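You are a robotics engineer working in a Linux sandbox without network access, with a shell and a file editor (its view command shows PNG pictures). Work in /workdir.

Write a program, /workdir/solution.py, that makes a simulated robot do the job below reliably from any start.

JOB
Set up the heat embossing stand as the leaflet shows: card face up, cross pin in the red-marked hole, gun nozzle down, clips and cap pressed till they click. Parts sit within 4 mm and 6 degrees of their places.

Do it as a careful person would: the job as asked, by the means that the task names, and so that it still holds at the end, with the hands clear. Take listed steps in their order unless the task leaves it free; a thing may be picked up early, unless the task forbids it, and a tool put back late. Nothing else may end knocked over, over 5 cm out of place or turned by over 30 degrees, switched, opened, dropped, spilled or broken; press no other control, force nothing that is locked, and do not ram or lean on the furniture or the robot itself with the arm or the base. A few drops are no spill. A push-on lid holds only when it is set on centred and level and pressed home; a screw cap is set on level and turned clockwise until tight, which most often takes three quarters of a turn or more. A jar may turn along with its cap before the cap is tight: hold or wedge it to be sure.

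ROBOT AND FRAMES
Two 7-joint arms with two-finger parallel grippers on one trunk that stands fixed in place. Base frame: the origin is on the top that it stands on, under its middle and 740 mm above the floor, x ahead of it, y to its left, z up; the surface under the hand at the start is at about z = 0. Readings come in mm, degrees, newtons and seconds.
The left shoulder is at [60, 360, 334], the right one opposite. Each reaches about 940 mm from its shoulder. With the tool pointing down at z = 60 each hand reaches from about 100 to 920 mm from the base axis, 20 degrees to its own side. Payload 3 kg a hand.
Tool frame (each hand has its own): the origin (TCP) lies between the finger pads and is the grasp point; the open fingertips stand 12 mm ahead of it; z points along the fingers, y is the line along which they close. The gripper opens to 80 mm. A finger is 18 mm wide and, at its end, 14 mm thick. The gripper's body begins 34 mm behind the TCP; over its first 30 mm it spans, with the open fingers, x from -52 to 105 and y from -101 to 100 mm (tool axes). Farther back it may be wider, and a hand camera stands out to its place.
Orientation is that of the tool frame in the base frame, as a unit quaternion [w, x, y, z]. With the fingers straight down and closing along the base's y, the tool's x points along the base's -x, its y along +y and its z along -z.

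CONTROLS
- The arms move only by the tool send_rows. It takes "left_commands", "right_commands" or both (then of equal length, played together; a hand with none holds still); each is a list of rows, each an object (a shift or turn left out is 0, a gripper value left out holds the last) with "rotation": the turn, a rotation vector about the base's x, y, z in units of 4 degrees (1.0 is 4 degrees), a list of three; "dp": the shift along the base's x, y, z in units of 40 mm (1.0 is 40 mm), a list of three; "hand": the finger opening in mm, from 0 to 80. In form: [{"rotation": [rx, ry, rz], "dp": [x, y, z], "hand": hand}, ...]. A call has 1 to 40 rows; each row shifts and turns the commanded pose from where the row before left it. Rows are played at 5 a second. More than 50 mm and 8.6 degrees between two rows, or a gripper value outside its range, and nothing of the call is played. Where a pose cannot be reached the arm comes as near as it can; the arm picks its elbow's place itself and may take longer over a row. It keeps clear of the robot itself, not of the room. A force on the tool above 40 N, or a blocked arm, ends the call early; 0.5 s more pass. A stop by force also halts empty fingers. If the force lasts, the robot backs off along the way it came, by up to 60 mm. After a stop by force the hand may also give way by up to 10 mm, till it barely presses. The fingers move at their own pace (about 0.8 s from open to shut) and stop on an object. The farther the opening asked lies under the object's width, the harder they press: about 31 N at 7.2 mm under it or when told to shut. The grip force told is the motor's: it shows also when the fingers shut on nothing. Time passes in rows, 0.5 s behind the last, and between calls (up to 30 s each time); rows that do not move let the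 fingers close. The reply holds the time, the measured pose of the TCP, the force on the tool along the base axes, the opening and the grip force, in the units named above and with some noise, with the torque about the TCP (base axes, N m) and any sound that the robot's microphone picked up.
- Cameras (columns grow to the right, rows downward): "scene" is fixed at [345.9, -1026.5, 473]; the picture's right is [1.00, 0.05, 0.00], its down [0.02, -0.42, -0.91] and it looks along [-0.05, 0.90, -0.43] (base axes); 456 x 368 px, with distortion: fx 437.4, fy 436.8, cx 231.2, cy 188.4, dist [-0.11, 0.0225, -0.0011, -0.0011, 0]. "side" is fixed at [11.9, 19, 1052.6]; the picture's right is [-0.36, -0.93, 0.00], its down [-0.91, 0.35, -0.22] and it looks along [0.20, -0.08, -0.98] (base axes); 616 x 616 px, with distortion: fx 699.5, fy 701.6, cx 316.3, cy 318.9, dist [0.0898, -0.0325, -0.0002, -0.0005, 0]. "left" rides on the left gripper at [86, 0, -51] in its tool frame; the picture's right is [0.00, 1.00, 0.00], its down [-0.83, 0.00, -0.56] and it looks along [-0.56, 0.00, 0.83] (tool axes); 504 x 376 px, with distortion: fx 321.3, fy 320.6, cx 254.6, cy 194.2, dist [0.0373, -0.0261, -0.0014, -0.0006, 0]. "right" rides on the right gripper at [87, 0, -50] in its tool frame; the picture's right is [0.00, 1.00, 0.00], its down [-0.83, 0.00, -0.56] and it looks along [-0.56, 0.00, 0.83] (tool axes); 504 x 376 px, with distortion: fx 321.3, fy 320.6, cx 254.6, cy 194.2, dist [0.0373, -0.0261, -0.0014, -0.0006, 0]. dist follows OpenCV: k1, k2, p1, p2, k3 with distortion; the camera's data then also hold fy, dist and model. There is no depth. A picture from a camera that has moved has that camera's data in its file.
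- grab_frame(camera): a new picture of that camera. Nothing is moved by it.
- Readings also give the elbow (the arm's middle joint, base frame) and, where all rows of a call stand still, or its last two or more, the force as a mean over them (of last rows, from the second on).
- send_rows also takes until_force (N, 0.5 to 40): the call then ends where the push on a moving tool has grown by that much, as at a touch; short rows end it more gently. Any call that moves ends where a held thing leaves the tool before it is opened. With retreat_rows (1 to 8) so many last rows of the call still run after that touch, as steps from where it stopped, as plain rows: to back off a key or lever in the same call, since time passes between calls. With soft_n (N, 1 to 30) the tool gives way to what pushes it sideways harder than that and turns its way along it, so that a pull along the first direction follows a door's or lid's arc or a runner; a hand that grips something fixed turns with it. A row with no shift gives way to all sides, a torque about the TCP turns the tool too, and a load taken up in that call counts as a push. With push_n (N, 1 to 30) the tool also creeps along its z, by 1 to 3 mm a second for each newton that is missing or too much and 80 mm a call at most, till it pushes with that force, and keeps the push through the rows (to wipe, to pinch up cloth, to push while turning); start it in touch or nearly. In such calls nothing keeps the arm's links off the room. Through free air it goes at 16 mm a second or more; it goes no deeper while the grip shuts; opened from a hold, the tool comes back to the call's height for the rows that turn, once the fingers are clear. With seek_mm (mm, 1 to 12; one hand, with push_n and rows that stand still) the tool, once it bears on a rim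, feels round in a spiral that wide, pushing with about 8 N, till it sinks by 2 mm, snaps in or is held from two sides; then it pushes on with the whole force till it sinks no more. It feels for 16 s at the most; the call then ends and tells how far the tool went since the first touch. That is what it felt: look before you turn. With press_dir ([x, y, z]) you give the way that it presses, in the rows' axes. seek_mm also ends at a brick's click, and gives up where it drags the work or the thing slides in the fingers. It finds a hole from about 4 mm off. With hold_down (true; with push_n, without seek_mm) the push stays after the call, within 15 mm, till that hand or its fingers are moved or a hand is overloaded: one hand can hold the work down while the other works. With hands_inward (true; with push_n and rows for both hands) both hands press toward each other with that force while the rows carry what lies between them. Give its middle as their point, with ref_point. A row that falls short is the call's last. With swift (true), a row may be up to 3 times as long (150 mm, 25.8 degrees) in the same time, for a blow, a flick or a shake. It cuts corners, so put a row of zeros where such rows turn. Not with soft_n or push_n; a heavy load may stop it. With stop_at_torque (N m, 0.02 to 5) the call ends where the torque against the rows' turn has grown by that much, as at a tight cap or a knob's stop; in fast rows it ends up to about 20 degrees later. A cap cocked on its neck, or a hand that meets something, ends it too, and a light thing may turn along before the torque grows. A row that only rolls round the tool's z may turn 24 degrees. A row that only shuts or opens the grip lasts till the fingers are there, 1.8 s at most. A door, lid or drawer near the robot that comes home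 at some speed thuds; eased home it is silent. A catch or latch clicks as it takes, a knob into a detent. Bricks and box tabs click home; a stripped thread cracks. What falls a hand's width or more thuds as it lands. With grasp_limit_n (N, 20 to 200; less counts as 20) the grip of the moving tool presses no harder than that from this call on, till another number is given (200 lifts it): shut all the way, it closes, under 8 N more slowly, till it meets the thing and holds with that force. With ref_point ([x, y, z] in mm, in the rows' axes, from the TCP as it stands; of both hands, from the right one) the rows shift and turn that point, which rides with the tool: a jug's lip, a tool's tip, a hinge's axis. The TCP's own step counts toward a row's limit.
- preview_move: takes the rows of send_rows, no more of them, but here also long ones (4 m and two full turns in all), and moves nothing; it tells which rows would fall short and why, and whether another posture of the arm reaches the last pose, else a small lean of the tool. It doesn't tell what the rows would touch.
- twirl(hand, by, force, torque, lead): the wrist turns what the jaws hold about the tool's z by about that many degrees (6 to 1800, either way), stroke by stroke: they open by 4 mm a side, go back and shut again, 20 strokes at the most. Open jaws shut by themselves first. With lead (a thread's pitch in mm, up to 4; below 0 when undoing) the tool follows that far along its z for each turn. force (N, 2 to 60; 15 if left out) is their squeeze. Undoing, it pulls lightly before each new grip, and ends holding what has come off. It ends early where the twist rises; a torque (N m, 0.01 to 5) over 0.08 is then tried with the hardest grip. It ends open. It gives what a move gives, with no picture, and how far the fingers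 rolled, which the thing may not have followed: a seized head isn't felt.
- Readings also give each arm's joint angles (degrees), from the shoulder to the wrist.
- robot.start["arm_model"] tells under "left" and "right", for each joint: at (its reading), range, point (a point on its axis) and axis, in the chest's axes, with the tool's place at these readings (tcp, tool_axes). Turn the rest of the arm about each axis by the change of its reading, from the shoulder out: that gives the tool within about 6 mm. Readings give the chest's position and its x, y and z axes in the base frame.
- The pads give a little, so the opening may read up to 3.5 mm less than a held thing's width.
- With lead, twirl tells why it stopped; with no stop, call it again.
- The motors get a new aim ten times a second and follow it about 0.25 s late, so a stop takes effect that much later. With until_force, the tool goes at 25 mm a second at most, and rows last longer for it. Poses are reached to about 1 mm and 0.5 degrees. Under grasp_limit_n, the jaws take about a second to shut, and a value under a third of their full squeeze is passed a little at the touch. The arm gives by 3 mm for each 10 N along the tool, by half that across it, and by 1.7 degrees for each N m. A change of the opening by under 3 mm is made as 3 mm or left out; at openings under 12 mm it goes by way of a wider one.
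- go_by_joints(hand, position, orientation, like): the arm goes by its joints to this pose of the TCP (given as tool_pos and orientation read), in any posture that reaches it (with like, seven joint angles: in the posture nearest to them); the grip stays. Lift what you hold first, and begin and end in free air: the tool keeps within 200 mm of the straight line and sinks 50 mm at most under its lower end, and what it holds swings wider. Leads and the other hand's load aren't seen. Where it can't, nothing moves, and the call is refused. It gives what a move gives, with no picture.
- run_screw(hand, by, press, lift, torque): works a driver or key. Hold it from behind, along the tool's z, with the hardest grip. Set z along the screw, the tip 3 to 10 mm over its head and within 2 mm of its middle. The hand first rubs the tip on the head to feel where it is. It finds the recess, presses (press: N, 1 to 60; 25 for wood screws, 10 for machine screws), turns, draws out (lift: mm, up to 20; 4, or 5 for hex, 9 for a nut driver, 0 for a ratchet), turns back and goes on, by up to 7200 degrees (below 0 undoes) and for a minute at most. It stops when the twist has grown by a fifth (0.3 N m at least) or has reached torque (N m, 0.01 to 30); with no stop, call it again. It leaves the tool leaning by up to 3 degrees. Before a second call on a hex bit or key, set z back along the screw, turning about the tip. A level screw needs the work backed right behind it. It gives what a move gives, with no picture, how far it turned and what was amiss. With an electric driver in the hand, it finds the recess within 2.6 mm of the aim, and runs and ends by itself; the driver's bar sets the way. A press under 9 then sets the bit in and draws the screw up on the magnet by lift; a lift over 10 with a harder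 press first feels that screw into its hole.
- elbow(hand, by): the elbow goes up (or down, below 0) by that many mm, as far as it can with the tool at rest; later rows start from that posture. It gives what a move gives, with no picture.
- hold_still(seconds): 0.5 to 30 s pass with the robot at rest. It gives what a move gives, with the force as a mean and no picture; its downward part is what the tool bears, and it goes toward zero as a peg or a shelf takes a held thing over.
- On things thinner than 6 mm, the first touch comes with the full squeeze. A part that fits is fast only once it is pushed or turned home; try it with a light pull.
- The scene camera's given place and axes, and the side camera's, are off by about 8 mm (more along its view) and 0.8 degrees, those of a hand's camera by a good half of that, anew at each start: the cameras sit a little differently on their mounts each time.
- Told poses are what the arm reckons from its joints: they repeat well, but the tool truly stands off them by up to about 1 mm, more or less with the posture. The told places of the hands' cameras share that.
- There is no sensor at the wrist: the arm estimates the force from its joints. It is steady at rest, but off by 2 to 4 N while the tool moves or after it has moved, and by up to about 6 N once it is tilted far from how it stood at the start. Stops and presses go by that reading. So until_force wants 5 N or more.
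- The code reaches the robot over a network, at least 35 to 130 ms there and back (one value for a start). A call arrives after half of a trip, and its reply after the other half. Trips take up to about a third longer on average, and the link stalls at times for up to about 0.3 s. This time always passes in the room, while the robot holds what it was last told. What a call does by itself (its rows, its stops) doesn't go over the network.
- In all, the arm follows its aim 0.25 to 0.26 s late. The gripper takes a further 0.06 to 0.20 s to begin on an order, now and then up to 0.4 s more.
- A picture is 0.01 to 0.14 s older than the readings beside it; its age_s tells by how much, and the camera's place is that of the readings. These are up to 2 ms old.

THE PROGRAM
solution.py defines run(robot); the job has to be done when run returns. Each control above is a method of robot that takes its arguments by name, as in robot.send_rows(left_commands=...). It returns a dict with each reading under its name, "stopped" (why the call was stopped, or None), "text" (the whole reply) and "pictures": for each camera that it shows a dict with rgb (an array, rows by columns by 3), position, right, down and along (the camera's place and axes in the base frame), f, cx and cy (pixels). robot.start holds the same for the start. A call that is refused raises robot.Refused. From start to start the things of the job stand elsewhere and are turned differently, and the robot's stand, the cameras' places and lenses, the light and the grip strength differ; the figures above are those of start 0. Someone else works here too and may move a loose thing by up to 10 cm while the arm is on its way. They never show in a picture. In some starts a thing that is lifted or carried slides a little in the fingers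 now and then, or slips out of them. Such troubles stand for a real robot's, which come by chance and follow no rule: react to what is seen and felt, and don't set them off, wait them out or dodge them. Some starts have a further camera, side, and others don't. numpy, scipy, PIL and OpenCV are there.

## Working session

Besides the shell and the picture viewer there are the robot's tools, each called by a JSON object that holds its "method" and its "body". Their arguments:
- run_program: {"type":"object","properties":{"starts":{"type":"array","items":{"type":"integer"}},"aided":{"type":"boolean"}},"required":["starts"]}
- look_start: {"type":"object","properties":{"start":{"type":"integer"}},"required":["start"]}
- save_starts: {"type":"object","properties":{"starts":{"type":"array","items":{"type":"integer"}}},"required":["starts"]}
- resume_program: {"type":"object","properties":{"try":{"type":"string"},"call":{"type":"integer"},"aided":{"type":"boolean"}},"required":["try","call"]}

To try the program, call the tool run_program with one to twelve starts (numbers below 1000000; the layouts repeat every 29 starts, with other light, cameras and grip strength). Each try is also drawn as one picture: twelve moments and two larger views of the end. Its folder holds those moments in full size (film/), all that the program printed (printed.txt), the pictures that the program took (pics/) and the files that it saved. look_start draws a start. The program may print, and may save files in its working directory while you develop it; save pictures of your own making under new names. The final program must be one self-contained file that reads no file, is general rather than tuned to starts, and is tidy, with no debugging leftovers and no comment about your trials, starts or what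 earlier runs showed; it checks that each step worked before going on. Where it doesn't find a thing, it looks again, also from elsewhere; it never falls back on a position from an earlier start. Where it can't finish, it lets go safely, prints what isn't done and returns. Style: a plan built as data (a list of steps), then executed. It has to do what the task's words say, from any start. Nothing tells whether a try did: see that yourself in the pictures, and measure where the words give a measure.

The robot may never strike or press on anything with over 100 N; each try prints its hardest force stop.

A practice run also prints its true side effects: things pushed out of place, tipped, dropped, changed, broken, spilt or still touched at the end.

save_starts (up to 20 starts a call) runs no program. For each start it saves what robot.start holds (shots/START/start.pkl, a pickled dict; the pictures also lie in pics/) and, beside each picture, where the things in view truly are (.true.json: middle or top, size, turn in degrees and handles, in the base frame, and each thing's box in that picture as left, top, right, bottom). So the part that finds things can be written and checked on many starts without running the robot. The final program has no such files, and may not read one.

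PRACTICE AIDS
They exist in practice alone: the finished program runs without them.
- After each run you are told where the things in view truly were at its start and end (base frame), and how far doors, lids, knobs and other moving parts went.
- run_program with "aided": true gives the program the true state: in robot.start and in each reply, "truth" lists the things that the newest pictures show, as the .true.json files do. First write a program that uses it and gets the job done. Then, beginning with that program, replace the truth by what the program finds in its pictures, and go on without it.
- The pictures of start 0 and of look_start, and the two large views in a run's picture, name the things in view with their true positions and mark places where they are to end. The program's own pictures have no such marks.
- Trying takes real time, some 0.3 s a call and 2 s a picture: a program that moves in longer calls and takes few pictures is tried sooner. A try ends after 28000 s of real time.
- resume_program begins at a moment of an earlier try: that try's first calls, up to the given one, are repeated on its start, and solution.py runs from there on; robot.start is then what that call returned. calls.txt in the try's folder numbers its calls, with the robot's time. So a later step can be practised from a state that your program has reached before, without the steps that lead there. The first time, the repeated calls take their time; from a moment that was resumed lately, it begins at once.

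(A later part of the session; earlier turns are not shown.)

```bash
cd /workdir; cat src/h_skills.py; cat src/i_plan.py
```

```text
# ---------------------------------------------------------------- getting about and looking

OVERVIEW = {"left": [(400, 290, 20), (400, 60, 20), (240, 100, 34), (260, 300, 34)],
            "right": [(400, -400, 20), (400, -170, 20), (240, -70, 34), (260, -270, 34)]}
NOOKS = np.array([(20, -150, 20), (20, 150, 20)])


def go(scene, arm, pose, opening=None):
    """Bring a hand and its load to a pose by the first route that the arm can follow."""
    load = (arm.load, arm.load.in_hand) if arm.load else ()
    for path in routes(scene, arm, arm.pose, pose, max(arm.gap, opening or 0), *load):
        if arm.reaches(path, scene.surroundings(arm.load)):
            arm.follow(path, opening)
            return arm.raise_elbow()
    raise Trouble(f"the {arm.name} hand has no free path")


def park(scene, arm):
    if not near(arm.pose, arm.parking, 30, 20):
        go(scene, arm, arm.parking)
        arm.untwist()


def make_way(scene, arm):
    for other in scene.arms:
        if other is not arm:
            park(scene, other)


def travel(scene, arm, pose, opening=None):
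    """Go to a pose with the other arm out of the way."""
    make_way(scene, arm)
    go(scene, arm, pose, opening)


def look_from(scene, arm, pose):
    travel(scene, arm, pose, 80)
    return arm.look()


def overview(scene):
    """Pictures of the whole worktop from above."""
    return [look_from(scene, arm, arm.aimed([x, y, 400], 0, tilt, 0))
            for arm in scene.arms for x, y, tilt in OVERVIEW[arm.name]]


def look_round(scene, point, length=260, count=2):
    """Pictures of a point from well different sides."""
    ways = list(itertools.product(range(0, 360, 30), (5, 20, 35)))
    tools = np.array([[arm.aimed(point, heading, tilt, length) for heading, tilt in ways] for arm in scene.arms])
    costs = np.array([awkwardness(arm.side, poses) + 0.5 * near(arm.pose, arm.parking, 30, 20)
                      + np.where(room(poses, *hand_points(80), scene.obstacles()).min(1) > 18, 0, np.inf)
                      for arm, poses in zip(scene.arms, tools)])
    rays = (tools @ CAMERA)[..., :3, 2]
    views = []
    while len(views) < count and np.isfinite(costs.min()):
        index = np.unravel_index(np.argmin(costs), costs.shape)
        costs[index] = np.inf
        with suppress(Trouble):
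            views.append(look_from(scene, scene.arms[index[0]], tools[index]))
            costs += 3 * np.exp(-np.square(angle(rays, rays[index]) / 25))
    return views


def survey(scene):
    """Calibrate the hand cameras and find everything."""
    views = overview(scene)
    for arm in scene.arms:
        own = [view for view in views if view.mount is arm.mount]
        find_cast(own)
        find_fingers(finger_view(own))
    middle = likely_places(BASE, 0, np.arange(0, 360, 4), views, count=1)[0].middle
    for arm in scene.arms[::-1]:
        views += [look_from(scene, arm, arm.aimed(middle, heading * arm.side, tilt, 330))
                  for heading, tilt in ((-50, 10), (50, 20))]
    scene.find_stand(views)
    for part in scene.parts.values():
        scene.find_at_start(part, views)
    for part in scene.parts.values():
        if part.lost:
            with suppress(Trouble):
                relocate(scene, part)
    return views


def inspect(scene):
    """Look the stand over from three sides; a part that has left its place counts as loose again."""
    views = look_round(scene, scene.base.body.middle + 50 * Z, 340, 3)
    scene.track(views)
    for part in [part for part in scene.parts.values() if part.place]:
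        if not (scene.confirm(part, views) and part.place.holds(part)):
            with suppress(Trouble):
                look_closer(scene, part)
            if part.lost or not part.place.holds(part):
                print(f"The {part.name} has left its place.")
                part.place = None


def relocate(scene, part, place=None):
    """Look for a part round the point where it was last and on its way into its place; then everywhere."""
    def look_near(spot, guesses=()):
        views = look_round(scene, spot, 340, 3)
        scene.track(views)
        scene.find(part, views, (spot[:2] - 160, np.minimum(spot[:2] + 160, scene.region[1])), guesses)

    part.lost = True
    guesses = [Body(part.kind.shape, shift(-depth * place.direction) @ place.goal)
               for depth in range(0, place.travel, 14)] if place else []
    if part.body:
        look_near(part.body.middle, guesses + [part.body])
    if part.lost:
        scene.find(part, overview(scene), scene.region, guesses)
    for spot in NOOKS:
        if part.lost:
            look_near(spot)
    if part.lost:
        raise Trouble(f"the {part.name} was not found")


# ---------------------------------------------------------------- taking and placing

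NUDGES = np.array([(0, 0), (0, 0), (0, 1), (0, -1), (1, 0), (-1, 0), (0, 2), (0, -2), (1, 1), (-1, -1), (1, -1), (-1, 1)])


def opening_for(leg):
    return min(80, leg.grip.width + 30)


def feasible(scene, part, leg):
    """Whether the arm can go through with a leg; the end that it cannot reach is shunned from now on."""
    arm, before = leg.arm, backed(leg.taking, STAND_OFF)
    hover = shift(-leg.place.travel * leg.place.direction) @ leg.leaving
    make_way(scene, arm)
    path = []
    for ways, ends in ((routes(scene, arm, arm.pose, before, opening_for(leg)), [leg.taking]),
                       (routes(scene, arm, leg.taking, hover, leg.grip.width, part, leg.grip.in_hand),
                        [leg.leaving, backed(leg.leaving, STAND_OFF)])):
        longer = (path + way + through([way[-1], *ends]) for way in ways)
        path = next((each for each in longer if arm.reaches(each, scene.surroundings(part))), None)
        if not path:
            arm.shunned.append(ends[0])
            return False
    return True


def make_room(scene, part, place):
    """Move aside one of the fewest parts that keep the hands from this one; a pot may even leave its ring for it."""
    points = np.vstack([part.body.points, carry(place.goal, part.kind.shape.skin[0])])
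    gaps = {other: other.body.gap(points).min() for other in scene.parts.values()
            if not (other.lost or other is part) and (not other.place or other.kind.shape in POTS.values())}
    blockers = sorted((other for other in gaps if gaps[other] < 100), key=lambda other: (not other.place, -gaps[other]))
    if blockers and best_leg(scene.without(blockers), part, place):
        for other in blockers:
            fewer = [each for each in blockers if each is not other]
            if fewer and best_leg(scene.without(fewer), part, place):
                blockers = fewer
        for other in blockers[::-1]:
            for spot in free_places(scene, other):
                leg = best_leg(scene, other, spot)
                if leg and leg.place is spot:
                    print(f"Moving the {other.name} aside to get at the {part.name}.")
                    return move(scene, other, spot)
    raise Trouble(f"no grip on the {part.name} leaves the hand enough room")


def approach(scene, part, place):
    """Plan a leg and look at the part from just before the grip, till plan and picture agree."""
    looked, looks, doubted = None, 0, []
    for _ in range(24):
        leg = best_leg(scene, part, place, 0.7 * looks)
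        if not leg:
            make_room(scene, part, place)
            looked = None
            continue
        arm, before = leg.arm, backed(leg.taking, STAND_OFF)
        if not feasible(scene, part, leg):
            continue
        if looked is arm and near(arm.pose, before, 12, 12):
            return leg
        travel(scene, arm, before, opening_for(leg))
        looked, looks, view = arm, looks + 1, arm.look()
        if not scene.refine(part, view):
            part.lost = True
            raise Trouble(f"the {part.name} is not where it was")
        for other in scene.missing(view, part):
            if other not in doubted:
                print(f"The {other.name} seems to have been moved.")
                looked, doubted = None, doubted + [other]
                relocate(scene, other)
    raise Trouble(f"no arm reaches the {part.name} and its place")


def take(scene, part, leg):
    """Grip a part; at a thin one the fingertips dig on till they are below it or touch what it lies on."""
    arm, kind, width = leg.arm, part.kind, leg.grip.width
    opening, aim = min(80, width + PLAY_TO_TAKE), backed(leg.taking, -kind.dig)
    arm.follow(line(arm.pose, backed(leg.taking, STAND_OFF)) * 2, opening)
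    for rest, step in ((5, 5), (0, 2), (0, 2)):
        if not near(arm.pose, aim, 0.7, 0.7):
            arm.feel(backed(aim, rest), step)
    if not near(arm.pose, leg.taking, 2 + kind.dig, 2):
        raise Trouble(f"the hand touched something on its way to the {part.name}")
    arm.shut(kind.squeeze)
    for _ in range(3):
        if kind.dig and arm.gap > width + 0.4:
            arm.open(opening)
            arm.send(arm.rows([backed(arm.pose, 0.9)]) + [{}])
            arm.shut(kind.squeeze)
    if not width - 4 < arm.gap < width + 2.5:
        raise Trouble(f"the fingers shut to {arm.gap:.0f} mm, which does not fit the {part.name}")
    held = inverse(arm.pose) @ leg.taking
    centred = shift(-held[1, 3] * Y) @ turn(swing(held[:3, 1], Y), held[:3, 3]) @ held
    arm.load, arm.span = part, width
    part.in_hand, part.views, part.place, part.clicked = centred @ leg.grip.in_hand, [], None, False


def feel_home(arm, home, place):
    """Go on toward the tool's pose at the place while there is headway; tell how far short it ends."""
    direction, before = place.direction, np.inf
    across = unit(np.cross(direction, [0.9, 0.1, 0.1]))
    for _ in range(10):
        left = (home[:3, 3] - arm.pose[:3, 3]) @ direction
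        arm.feel(shift((left + place.beyond) * direction) @ arm.pose, force=7 if np.isinf(before) else 10)
        short = (home[:3, 3] - arm.pose[:3, 3]) @ direction
        if short < place.slack or short > before - 1:
            break
        before = short
        arm.wiggle(np.c_[across, np.cross(direction, across), direction])
    return short


def put(scene, part, leg):
    """Bring the part to its place and feel it home, with small nudges while it is held up short."""
    arm, place, clicks = leg.arm, leg.place, leg.arm.clicks
    spin = inverse(place.goal) @ leg.leaving @ leg.grip.in_hand
    tip = np.ptp(part.kind.shape.bounds, axis=0) / 2 * place.way

    def tool_at(depth, nudge=(0, 0)):
        return shift(depth * place.direction) @ place.goal @ shift([*nudge, 0]) @ spin @ inverse(part.in_hand)

    def draw_back():
        depth = (arm.pose[:3, 3] - tool_at(0)[:3, 3]) @ place.direction
        arm.follow(line(arm.pose, shift(-(depth + place.travel) * place.direction) @ arm.pose, 8))

    scene.follow_load(arm)
    if place.on_way(part):
        if place.bears:
            feel_home(arm, tool_at(0), place)
            return let_go(scene, arm)
        draw_back()
    travel(scene, arm, tool_at(-place.travel))
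    for nudge in NUDGES * place.stride:
        view = arm.look()
        scene.measure_load(arm, view)
        if place.host:
            scene.track([view])
        if not near(tool_at(0), leg.leaving, 40, 30) or strikes(tool_at(0), scene.obstacles(part)):
            raise Trouble(f"the {part.name} has slid too far in the fingers")
        arm.settle(tool_at(-place.travel, nudge), carry(part.in_hand, part.kind.shape.middle + tip))
        short = feel_home(arm, tool_at(0, nudge), place)
        if short < place.slack or not place.host:
            break
        draw_back()
    else:
        raise Trouble(f"the {part.name} is held up {short:.0f} mm short of its place")
    if place.bears and not (scene.measure_load(arm, arm.look()) > FOUND and place.on_way(part)):
        arm.follow(line(arm.pose, shift(-place.travel * place.direction) @ arm.pose, 8))
        raise Trouble(f"the {part.name} has turned in the fingers instead of going in")
    if place.preload:
        arm.send(arm.rows(line(arm.pose, tool_at(place.preload - max(short - 1, 0), nudge), 1.5)) + [{}])
    if place.clicks and arm.clicks == clicks:
        arm.press(place.direction)
    part.clicked = arm.clicks > clicks
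    let_go(scene, arm)


def let_go(scene, arm):
    """Open the fingers a little and draw them off."""
    if arm.load:
        scene.follow_load(arm)
    arm.open(arm.gap + PLAY_TO_LEAVE + 1)
    arm.follow(line(arm.pose, backed(arm.pose, STAND_OFF), 10))


def set_aside(scene, part, leg):
    """Set a part down as it now sits in the fingers: on a free spot, where it was taken, or on whatever is below."""
    arm, grip = leg.arm, Grip(inverse(part.in_hand), leg.grip.width, 0)
    index, ways = (scene.arms.index(arm), 0), {}
    for spot in free_places(scene, part) + [resting_place(leg.taking @ leg.grip.in_hand)]:
        costs, tools = stances(scene, part, [grip], spot.goal, PLAY_TO_LEAVE, spot.travel * Z)
        ways[replace(leg, leaving=tools[index], grip=grip, place=spot)] = costs[index]
    for way in sorted(ways, key=ways.get)[:4]:
        if arm.load and np.isfinite(ways[way]):
            with suppress(Trouble):
                return put(scene, part, way)
    if arm.load:
        arm.feel(shift(-arm.pose[2, 3] * Z) @ arm.pose)
    let_go(scene, arm)


def move(scene, part, place):
    """Carry a part one leg toward its place and look where it has come to rest."""
    leg = approach(scene, part, place)
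    try:
        take(scene, part, leg)
        put(scene, part, leg)
    except Trouble:
        leg.arm.shunned += [leg.taking, leg.leaving]
        if leg.arm.load:
            set_aside(scene, part, leg)
        else:
            let_go(scene, leg.arm)
        raise
    check(scene, part, leg.place, leg.arm.look())


def check(scene, part, place, view):
    """Measure a part that has been set down; if it does not show in its place, look from other sides too."""
    scene.track([view])
    if not (scene.confirm(part, [view]) and (place.holds(part) or not place.host)):
        look_closer(scene, part)


def look_closer(scene, part):
    """Measure a part together with the stand from close by; search for it if it does not show there."""
    views = look_round(scene, part.body.middle, 240 + part.kind.shape.radius / 2)
    scene.track(views)
    if not scene.confirm(part, views):
        relocate(scene, part)


def press_home(scene, part, place):
    """Press on top of a part with the shut fingers."""
    top = part.kind.shape.bounds[1][2] + FINGERTIP
    tools = np.array([part.body.pose @ shift(top * Z) @ turn(heading * Z) @ DOWN for heading in ROUND])
    costs = np.array([awkwardness(arm.side, tools) for arm in scene.arms]) + crowding(tools, 0, scene.obstacles(part))
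    if np.isinf(costs.min()):
        raise Trouble(f"there is no room to press the {part.name}")
    index = np.unravel_index(np.argmin(costs), costs.shape)
    arm, tool = scene.arms[index[0]], tools[index[1]]
    travel(scene, arm, backed(tool, STAND_OFF))
    arm.shut()
    arm.feel(backed(tool, -4), 3)
    clicks = arm.clicks
    for step in (1.0, 2.5, 4.0):
        if arm.clicks == clicks:
            arm.press(place.direction, step)
    part.clicked = arm.clicks > clicks
    arm.follow(line(arm.pose, backed(tool, STAND_OFF), 10), 50)
    check(scene, part, place, arm.look())
# ---------------------------------------------------------------- the job

TRIES = 8


@dataclass
class Step:
    text: str
    part: Part
    place: Place


def ring_colours(base, views):
    """The powder that belongs in each ring."""
    band = tube(37.5, 21.8, 21.8).outline(0, 4)[0]

    def share(ring, powder):
        points = carry(base.pose, band + [*ring, 0])
        return sum(paint_share(view, points, np.full(len(points), powder)) @ view.sees(points) for view in views)

    return max(itertools.permutations(POWDERS), key=lambda order: sum(map(share, RINGS, order)))


def hanging(hole):
    """The gun's pose on the base once its weight has taken up the play of column, holder and ring."""
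    column = shift([*SOCKET, PLATE]) @ turn(-1.8 * Y, 15 * Z)
    holder = column @ shift((hole + 2.5) * Z) @ turn(-1.8 * Y, 16 * Z)
    return holder @ shift([0.8 - HOLDER_REACH, 0, 15.8]) @ turn(-1.1 * Y) @ shift(-44 * Z)


def make_plan(scene, views):
    """The steps of the leaflet, in its order."""
    parts, base = scene.parts, scene.base
    column, holder = parts["column"], parts["holder"]
    if column.lost:
        raise Trouble("the column was not found")
    hole = max(HOLES, key=lambda height: red_band(column.body, column.views, height))
    return [
        Step("lay the tile in its seat", parts["tile"], Place(base, shift([*SEAT, PLATE]), 12)),
        Step("lay the card face up on the tile", parts["card"], Place(base, shift([*SEAT, PLATE + 8]), 12, slack=5.5)),
        *(Step(f"press the {name} on its stud", parts[name], Place(base, shift([*stud, 25]), 13, clicks=True, slack=5))
          for name, stud in zip(("first clip", "second clip"), STUDS)),
        *(Step(f"stand the {powder} pot in its ring", parts[powder + " pot"], Place(base, shift([*ring, PLATE]), 14))
          for powder, ring in zip(ring_colours(base.body, views), RINGS)),
        Step("stand the column in its socket", column, Place(base, shift([*SOCKET, PLATE]), 35, leeway=(6, 3.5))),
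        Step("push the pin through the red-marked hole", parts["pin"],
             Place(column, shift([0, -33, hole]) @ turn(-90 * X), 62, (0, 0, 1), bears=True, beyond=0.6, stride=2,
                   leeway=(8, 2.6))),
        Step("lower the holder down the column onto the pin", holder,
             Place(column, shift([0, 0, hole + 2.5]), 72, leeway=(6, 4))),
        Step("press the cap on the column", parts["cap"],
             Place(column, shift([0, 0, 150]), 14, clicks=True, slack=5, leeway=(6, 3.5))),
        Step("hang the gun nozzle down in the holder's ring", parts["gun"],
             Place(base, hanging(hole), 52, slack=10, beyond=1, preload=3, leeway=(7, 5)))]


def perform(scene, step):
    """Work on a step till a picture shows the part in its place and, where it should, it has clicked."""
    part, place = step.part, step.place
    doubtful = False
    for _ in range(TRIES):
        try:
            if part.lost:
                relocate(scene, part, place)
            elif doubtful:
                look_closer(scene, part)
            doubtful = False
            if not place.holds(part):
                move(scene, part, place)
            elif place.clicks and not part.clicked:
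                press_home(scene, part, place)
            if place.holds(part) and (part.clicked or not place.clicks):
                part.place = place
        except Trouble as trouble:
            print(f"Trying again, as {trouble}.")
            doubtful = True
        if part.place:
            if part.kind.play:
                scene.take_up_play(part, part.views)
            return
    raise Trouble(f"the {part.name} could not be brought to its place")


def execute(scene, plan):
    """Do the steps in their order, look the result over, and redo what has come undone."""
    for _ in range(2 * len(plan)):
        if all(step.part.place for step in plan):
            inspect(scene)
        undone = [step for step in plan if not step.part.place]
        if not undone:
            return
        perform(scene, undone[0])
    raise Trouble("parts keep leaving their places")


def run(robot):
    scene, plan = Scene(robot), []
    try:
        plan = make_plan(scene, survey(scene))
        execute(scene, plan)
        print("The stand is set up.")
    except Trouble as trouble:
        print(f"Stopping, as {trouble}.")
        print("Not done:", "; ".join(step.text for step in plan if not step.part.place) or "everything")
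    for arm in scene.arms:
        try:
            park(scene, arm)
        except Trouble as trouble:
            print(f"Not parked, as {trouble}.")
```

```bash
cd /workdir; cat src/b_shapes.py; cat src/g_planning.py
```

```text
# ---------------------------------------------------------------- the kit

PLATE = 14
RINGS = [(-50, -86), (0, -86), (50, -86)]
SEAT = (-28, 35)
STUDS = [(-28, -18), (-28, 88)]
SOCKET = (48, 35)
HOLES = [62, 87, 112]
POWDERS = ["gold", "copper", "silver"]
HOLDER_REACH = 76

BASE = Shape(
    [box(149.6, 229.2, 0, PLATE, "slate", bevel=0.8),
     box(32.6, 32.6, PLATE, 43, "slate", at=SOCKET, bore=20.8, edges="top side")]
    + [tube(42, PLATE, 21.8, at=ring, bore=33) for ring in RINGS]
    + [prism for stud in STUDS for prism in (
        box(39.7, 15.7, PLATE, 19, at=stud, edges="top"),
        tube(16, 19, 25, at=stud, edges="top"),
        tube(5.8, 25, 32, at=stud, edges="top"))]
    + [box(3, 12, PLATE, 17, at=(SEAT[0] + x, SEAT[1] + y), edges="top")
       for x in (-30.6, 30.6) for y in (-36, 36)])
TILE = Shape([box(56, 88, 0, 8, "white", bevel=0.8)])
CARD = Shape([box(54, 80, 0, 3, "black")], [hexagon((0, y, 3), radius) for y in (-9, 9) for radius in (15.75, 17.05)])
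CLIP = Shape([tube(34.2, 0, 3, "red", bevel=0.6), tube(18, 3, 18, "red", bevel=2.2, edges="top side")])
POTS = {powder: Shape([tube(32, 0, 27, powder, bevel=1.2, edges="foot side"),
                       tube(34.2, 27, 37.4, "white", bevel=0.8),
                       tube(26.8, 37, 37.6, powder, edges="top")]) for powder in POWDERS}
COLUMN = Shape([box(19.8, 19.8, 0, 150, "steel"), tube(8, 150, 157.6, "steel", edges="top side")])
PIN = Shape([tube(18, 0, 16, "orange", bevel=0.95), tube(5.6, 16, 53, "steel", edges="side"),
             tube(5.6, 53, 56, top=2, edges="top")])
HOLDER = Shape([box(30.5, 30.5, 0, 32, "black", bore=20.6),
                box(36, 13.5, 0, 15.8, "black", at=(-32.5, 0), edges="top foot"),
                tube(54, 0, 15.8, "black", at=(-HOLDER_REACH, 0), bore=37.8)])
CAP = Shape([tube(28, 0, 8, "black", bevel=1.2, edges="foot"), tube(28, 2, 16, "black", bevel=3, edges="top side")])
GUN = Shape([tube(19, 0, 26, "steel", top=33.5, edges="foot side"),
             tube(37, 26, 44, "teal", edges="foot side"), tube(46, 44, 150, "teal"),
             tube(46, 150, 190, "black", bevel=7, edges="top side")])
BOARD = Shape([box(330, 780, 0, 9, "purple", edges="top")])
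LEAFLET_FOOT = Shape([box(15, 420, 0, 1, "wood", at=(-7.5, 0)), box(15, 420, 0, 1, "white", at=(7.5, 0))])
LEAFLET = Shape([box(315, 440, -60, 4, at=(150, 0))])
LEAFLET_SLOPE = 61

BLOCK = Shape([box(37, 37, 0, 22, "wood", bore=22)])
CHOCKS = Shape([box(6, 28, 0, 3, at=(11, 0)), box(10, 22, 0, 6.5, at=(44, 0))])
RAILS = Shape([box(150, 56, 0, 7, at=(115, 0))])
RIBS = Shape([box(46, 72, 0, 6)])

# ---------------------------------------------------------------- how the parts are gripped

DOWN = turn(180 * Y)
ROUND = range(0, 360, 10)


@dataclass(eq=False)
class Grip:
    """A tool pose in a part's frame, the part's width between the fingers there, and what it costs."""
    pose: np.ndarray
    width: float
    cost: float

    @cached_property
    def in_hand(self):
        return inverse(self.pose)


def across(width, points, tilts, backs=(0,), headings=(0,), cost=0):
    """Grips that close across a part's z, tilted from it and drawn back; earlier entries of a list are better."""
    return [Grip(shift(point) @ turn(heading * Z) @ turn(tilt * Y) @ DOWN @ shift(-back * Z), width,
                 cost + 0.25 * first + 0.3 * second + 0.015 * abs(abs(tilt) - tilts[0]))
            for first, point in enumerate(points) for second, back in enumerate(backs)
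            for tilt in tilts for heading in headings]


def end_to_end(length, backs=(0,)):
    """Grips that close on the two ends of a round part."""
    return [Grip(shift(length / 2 * Z) @ turn(roll * X) @ shift(-back * Z), length, 1 + 0.3 * rank)
            for rank, back in enumerate(backs) for roll in (90, -90)]


def both_ways(*tilts):
    return [sign * tilt for tilt in tilts for sign in (1, -1)[:1 + (tilt != 0)]]


def on_axis(*heights):
    return [(0, 0, height) for height in heights]


@dataclass(eq=False)
class Kind:
    """A sort of part.

    It is laid out at one of its leans, perhaps on a rest, and looks the same after any of its spins.
    Dropped, it may also lie at one of its falls; let go at one of its tips, it settles upright.
    Its spare grips get it out of tight spots. In the stand it may have play and sag.
    """
    shape: Shape
    leans: tuple
    grips: list
    spares: list = ()
    spins: tuple = (0,)
    falls: tuple = ()
    tips: tuple = ()
    squeeze: float = 200
    dig: float = 0
    rest: Shape = None
    play: tuple = None
    sags: tuple = (0,)

    @property
    def lies(self):
        return self.leans + self.falls


SQUARE = range(0, 360, 90)
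SIDEWAYS = both_ways(90, 78, 102, 66, 114, 54, 126)
KINDS = {
    "gun": Kind(
        GUN, (90,), across(46, on_axis(105, 115, 95), both_ways(*range(90, 54, -5)), (0, 3)),
        across(46, on_axis(80, 135, 60, 160), SIDEWAYS, (0, 6)), ROUND, rest=RAILS),
    "holder": Kind(
        HOLDER, (0,), across(13.5, [(-31, 0, z) for z in (15, 17, 19)], both_ways(*range(0, 46, 5)), (0,), (0, 180)),
        across(30.5, on_axis(28, 35), both_ways(0, 15, 30, 45), (0,), SQUARE)
        + across(54, [(-HOLDER_REACH, 0, z) for z in (16, 20)], both_ways(0, 20, 40), (0,), range(0, 360, 20)),
        play=(0.5, 0.5, 0.5, 0.7, 1.5, 2)),
    "card": Kind(
        CARD, (0,), [grip for tilt, back in ((0, 0), (12, 1.7), (24, 2.8)) for grip in across(
            54, [(0, y, 13.1) for y in both_ways(0, 12, 23, 33)], both_ways(tilt), (back,), (90, 270), tilt / 25)],
        squeeze=20, dig=2.6, rest=RIBS),
    "tile": Kind(
        TILE, (0,), across(56, [(0, y, 13.7) for y in both_ways(0, 10, 18, 27, 34)], both_ways(*range(0, 49, 8)),
                           (0, 1, 2, 3.5), (90, 270)), spins=(0, 180)),
    "column": Kind(
        COLUMN, (0, 90), across(20, on_axis(136), both_ways(*range(0, 91, 10)), (0,), SQUARE),
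        across(20, on_axis(136, 110, 80, 50, 20), SIDEWAYS + both_ways(44), (4, 7), SQUARE),
        rest=BLOCK, play=(0.6, 0.6, 0.01, 0.01, 0.01, 1.5), sags=(0, 0.6, 1.2, 1.8, 2.4)),
    "pin": Kind(
        PIN, (90,), across(18, on_axis(8, 6), [130, 137, 123, 116, 90, -90], (5, 6.5, 8, 9.5)),
        across(18, on_axis(8, 3, 13), SIDEWAYS, (7, 10)) + across(5.6, on_axis(27, 37, 47), SIDEWAYS, (4, 6), cost=1)
        + end_to_end(56, (4, 6)), range(0, 360, 5), (0,), rest=CHOCKS),
    "clip": Kind(
        CLIP, (0,), across(18, on_axis(17, 19, 21), both_ways(*range(0, 61, 10))),
        across(18, on_axis(15, 13), both_ways(*range(0, 70, 4)), (5, 8))
        + across(34, on_axis(1.5), both_ways(*range(60, 181, 10)), (2, 6), cost=1), ROUND, (120, 180), (30, 48)),
    **{powder + " pot": Kind(
        POTS[powder], (0, 88), across(34, on_axis(31), both_ways(*range(0, 85, 6))),
        across(32, on_axis(14, 7), SIDEWAYS + both_ways(138, 150), (0, 6)) + end_to_end(37.6, (0, 8)),
        ROUND, (180,)) for powder in POWDERS},
    "cap": Kind(
        CAP, (0,), across(28, on_axis(14.5, 16.5, 18.5), both_ways(*range(0, 61, 10))),
        across(28, on_axis(10, 13), both_ways(*range(0, 70, 4)), (6, 9))
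        + across(28, on_axis(5), both_ways(*range(70, 181, 10)), (3, 7)), ROUND, (90, 180), (30,))}

# ---------------------------------------------------------------- the robot and its room

SIDES = {"left": 1, "right": -1}
SHOULDER = np.array([60, 360, 334])
PARKED_JOINTS = [0, 0, 0, 100, 0, 80, 0]
CAMERA = shift([86, 0, -50]) @ turn(-34.2 * Y) @ turn(90 * Z)
FINGERTIP = 12
FOREARM = np.array([145, 110, 80, 60])
PAD_CORNER = np.array([9.0, 9.35, 10.0])


def fingers(gap):
    """Both fingers in the tool frame."""
    return Shape([box(length, width, low, high, at=(0, side * (gap / 2 + out)))
                  for side in (1, -1) for length, width, out, low, high in (
                      (18, 14, 7, -7, FINGERTIP), (19, 13, 13.5, -20, -7), (21, 16, 18, -36, -20))])


PALM = Shape([box(48, 204, -60, -35), box(66, 204, -110, -60), box(28, 34, -86, -46, at=(-39, 0)),
              box(38, 28, -88, -48, at=(89, 0)), box(40, 20, -115, -74, at=(52, 0))])
WRIST = tube(110, -270, -110)
TABLE, *WALLS = [Body(Shape([prism]), np.eye(4)) for prism in (
    box(3000, 3000, -500, 0), box(1000, 3000, 0, 1000, at=(1245, 0)), box(3000, 1000, 0, 1000, at=(0, 1095)))]
TRUNK = [Body(Shape([prism]), np.eye(4)) for prism in (
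    tube(108, 0, 76), box(164, 62, 76, 102, at=(-9, 0)), box(122, 52, 102, 1000, at=(-50, 0)),
    *(tube(204, 0, 420, at=SHOULDER[:2] * [1, side]) for side in SIDES.values()))]


@cache
def hand_points(gap):
    """Points on the hand in the tool frame, and the room that each one needs."""
    tips = np.vstack([points for prism in fingers(gap).prisms for points in (prism.skin(7), prism.corners)])
    palm = np.vstack([prism.skin(14) for prism in PALM.prisms])
    palm, wrist = palm[(palm[:, 2] > -90) & (PALM.gap(palm) > -1)], WRIST.skin(30)
    return (np.vstack([tips, palm, wrist]),
            np.r_[np.interp(tips[:, 2], (-20, FINGERTIP), (3, 1)), [6] * len(palm), [12] * len(wrist)])

# ---------------------------------------------------------------- planning grips and paths

STAND_OFF = 45
PLAY_TO_TAKE, PLAY_TO_LEAVE = 12, 8
BERTH = 8
HEADROOM = 14
MIDDLE = 370
REGRIP, MAKESHIFT, TIGHT = 6, 12, 20


@dataclass(eq=False)
class Place:
    """Where a part goes: its pose on a host, and from how far it goes there along which of its own axes.

    The hand aims beyond the pose and is content within the slack; it then presses on by the preload, or till
    the part clicks. The leeway says how far off the part may be measured, across its way and along it.
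    A part that bears others is never drawn out again.
    """
    host: Part
    pose: np.ndarray
    travel: float = 15
    way: tuple = (0, 0, -1)
    clicks: bool = False
    bears: bool = False
    slack: float = 1.8
    beyond: float = 2
    preload: float = 0
    stride: float = 1.5
    leeway: tuple = (3.2, 3.2)

    @property
    def goal(self):
        return self.host.body.pose @ self.pose if self.host else self.pose

    @property
    def direction(self):
        return self.goal[:3, :3] @ self.way

    def offset(self, part):
        """How far the part's middle is off, across the way and along it."""
        off = carry(inverse(self.goal), part.body.middle) - part.kind.shape.middle
        return np.linalg.norm(np.cross(off, self.way)), off @ self.way

    def holds(self, part):
        """Whether the part, as last measured, sits here."""
        off = inverse(self.goal) @ part.body.pose
        spin = np.degrees(np.arctan2(off[1, 0], off[0, 0]))
        return (all(np.abs(self.offset(part)) < self.leeway) and angle(off[:3, 2], Z) < 2 + self.leeway[0]
                and np.abs((spin - np.array(part.kind.spins) + 180) % 360 - 180).min() < 5.1)

    def on_way(self, part):
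        """Whether the part is somewhere on the last straight stretch to this place."""
        aside, along = self.offset(part)
        return aside < 8 and -self.travel < along < 10


def resting_place(pose):
    return Place(None, pose, way=tuple(-pose[2, :3]))


@dataclass(eq=False)
class Leg:
    """One grip on a part: the arm, the tool's pose where it takes the part, and where it leaves it."""
    arm: Arm
    taking: np.ndarray
    leaving: np.ndarray
    grip: Grip
    place: Place


def room(tools, points, needs, obstacles, enough=20):
    """For each tool pose, the room to spare round each point that rides on the tool, up to enough."""
    spots = carry(np.reshape(tools, (-1, 4, 4)), points).reshape(-1, 3)
    reach = enough + needs.max()
    gaps = np.full(len(spots), reach, float)
    for body in obstacles:
        close = body.close(spots, reach)
        if len(close):
            gaps[close] = np.minimum(gaps[close], body.gap(spots[close]))
    return gaps.reshape(-1, len(points)) - needs


def crowding(tools, gap, obstacles, weight=1):
    """For each tool pose, a cost for the hand's nearness to obstacles: steep where tight, endless near a touch."""
    points, needs = hand_points(round(gap))
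    costs = np.full(len(tools), np.inf)
    likely = np.flatnonzero(room(tools, points[::23], 0.3 * needs[::23], obstacles, 1).min(1) >= 0)
    for some in np.array_split(likely, len(likely) // 100 + 1):
        spare = room(tools[some], points, needs, obstacles, 8)
        costs[some] = (weight * strain(spare[:, needs > 2].min(1).clip(0), 8, -1)
                       + 8 * np.sqrt(strain((-spare / needs).max(1), 0, 0.7)))
    return costs


def strikes(tool, obstacles):
    """Whether the palm or the wrist would touch an obstacle."""
    points, needs = hand_points(0)
    return (room(tool, points, needs, obstacles) + needs)[0, needs > 3].min() < 0


def kinship(tools, other):
    """One for tool poses that equal the other, fading within some 20 degrees or 60 mm."""
    return np.exp(-np.square((tools - other) / [0.5, 0.5, 0.5, 60]).sum((-1, -2)))


def stances(scene, part, grips, pose, play, lead, loyalty=0):
    """For each arm and grip, the cost of the best tool pose at the part in this pose, and that tool pose.

    The hand must have room there, on its way off along the fingers, and where it is led in from; it should
    keep a wider berth of loose parts. Loyalty is the rebate for a pose that the hand already stands before.
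    """
    spins = np.array([turn(spin * Z) for spin in part.kind.spins])
    tools = pose @ spins @ np.array([grip.pose for grip in grips])[:, None]
    widths = np.array([[grip.width] for grip in grips])
    costs = np.array([awkwardness(arm.side, tools) for arm in scene.arms])
    for cost, arm in zip(costs, scene.arms):
        cost -= loyalty * kinship(tools, backed(arm.pose, -STAND_OFF))
        for failed in arm.shunned:
            cost += 3 * kinship(tools, failed) + 15 * kinship(tools, failed) ** 25
    around = scene.obstacles(part)
    everything = around + [Body(part.kind.shape, pose)]
    checks = [(tools, play, everything, 1, np.inf),
              (backed(tools, STAND_OFF / 2), play, everything, 0, np.inf),
              (backed(tools, STAND_OFF), play, everything, 0, np.inf),
              (shift(lead) @ tools, play, around, 0.3, np.inf),
              (tools, play + BERTH, [other.body for other in scene.loose(part)], 0, 2.5)]
    for width, (moved, opening, obstacles, weight, most) in itertools.product(np.unique(widths), checks):
        usable = np.isfinite(costs).any(0) & (widths == width)
        costs[:, usable] += np.minimum(crowding(moved[usable], width + opening, obstacles, weight), most)
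    return costs.min(2), tools[np.arange(len(tools)), np.argmin(costs, 2)]


def free_places(scene, part):
    """Ways to set a part down on the two emptiest spots of the board."""
    low, high = BOARD.bounds
    spots = carry(scene.board.pose, patch(np.arange(low[0] + 50, high[0] - 40, 15),
                                          np.arange(low[1] + 50, high[1] - 40, 15), [high[2]]))
    things = [body for body in scene.obstacles(part) if body not in (TABLE, scene.board)]
    space = np.min([body.gap(spots + 8 * Z) for body in things], 0).clip(0, 130)
    space += 0.25 * np.minimum(spots[:, 0], 330) - 0.05 * np.abs(spots[:, 1])
    places = []
    for _ in range(2):
        spot = spots[np.argmax(space)]
        space[distance(spots, spot) < 150] = -np.inf
        for lean in [lean for lean in part.kind.lies + part.kind.tips if lean < 180]:
            for yaw in range(0, 360, 360 if lean == 0 and len(part.kind.spins) > 2 else 45):
                pose = shift(spot) @ turn(yaw * Z) @ turn(lean * Y) @ shift(-part.kind.shape.middle)
                body = set_on([scene.board], Body(part.kind.shape, pose))
                if min(thing.gap(body.points).min() for thing in things) > 10:
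                    places.append(resting_place(body.pose))
    return places


def best_leg(scene, part, place, loyalty=0, spares=()):
    """The next grip that brings a part toward its place, by way of free spots if need be; None if there is none."""
    grips = [*part.kind.grips, *spares]

    def leaving(place):
        return stances(scene, part, grips, place.goal, PLAY_TO_LEAVE, -place.travel * place.direction)

    def joint(a, b):
        return a[0] + b[0] + [grip.cost for grip in grips]

    start, end = stances(scene, part, grips, part.body.pose, PLAY_TO_TAKE, 20 * Z, loyalty), leaving(place)
    end[0][:, len(part.kind.grips):] += MAKESHIFT * bool(place.host)
    options = [(joint(start, end), end, place)]
    if options[0][0].min() > REGRIP + start[0].min():
        spots = {spot: leaving(spot) for spot in free_places(scene, part)}
        last = {spot: joint(there, end).min() + REGRIP for spot, there in spots.items()}
        for spot, there in spots.items():
            rest = min([last[spot]] + [joint(there, spots[other]).min() + REGRIP + last[other] for other in spots])
            options.append((joint(start, there) + rest, there, spot))
    costs, there, place_next = min(options, key=lambda option: option[0].min())
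    if costs.min() > TIGHT and part.kind.spares and not spares:
        return best_leg(scene, part, place, loyalty, part.kind.spares)
    if np.isinf(costs.min()):
        return None
    index = np.unravel_index(np.argmin(costs), costs.shape)
    return Leg(scene.arms[index[0]], start[1][index], there[1][index], grips[index[1]], place_next)


def upright(tool):
    return turn(swing(tool[:3, 2], -Z), tool[:3, 3]) @ tool


def through(poses, length=45):
    return [pose for a, b in zip(poses, poses[1:]) for pose in line(a, b, length)]


def crossing(side, start, end, pull, erect):
    """Poses from start to end, pulled toward the middle of the worktop and with the hand erect if asked."""
    poses = sweep(side, start, end)
    if erect:
        poses = line(start, upright(start)) + sweep(side, upright(start), upright(end)) + line(upright(end), end)
    shares = pull * np.sin(np.pi * np.arange(1, len(poses) + 1) / len(poses))
    return [shift(share * (MIDDLE - carry(pose, -110 * Z)[0]) * X) @ pose for share, pose in zip(shares, poses)]


def routes(scene, arm, start, end, gap, part=None, in_hand=None):
    """Paths up, across and down, each as low as the things on the way allow, the straighter ones first."""
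    hand = points, needs = hand_points(round(gap))
    if part:
        load = carry(in_hand, part.kind.shape.skin[0])
        points, needs = np.vstack([points, load]), np.r_[needs, [3] * len(load)]
    obstacles, things = scene.obstacles(part), scene.things(part)
    direct = line(start, end, 8, 3)
    if len(direct) < 4 and room(direct, points, needs, obstacles).min() >= 0:
        yield line(start, end)
    least = min(0, room([start, end], *hand, obstacles).min()) - 1.5
    for erect, pull in itertools.product((False, True), (0, 0.5, 1)):
        for height in np.arange(min(start[2, 3], end[2, 3]), 500, 20):
            up, over = (shift(max(height - pose[2, 3], 0) * Z) @ pose for pose in (start, end))
            across = [up] + crossing(arm.side, up, over, pull, erect)
            if room(across, points, needs, things).min() < HEADROOM:
                continue
            probes = through(across, 16)
            if (room(probes, points, needs, things).min() >= HEADROOM
                    and room(probes, points, needs, TRUNK + scene.walls).min() >= least):
                if room(line(start, up, 8) + line(over, end, 8), *hand, obstacles).min() >= least:
                    yield through([start] + across + [end])
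                break
```

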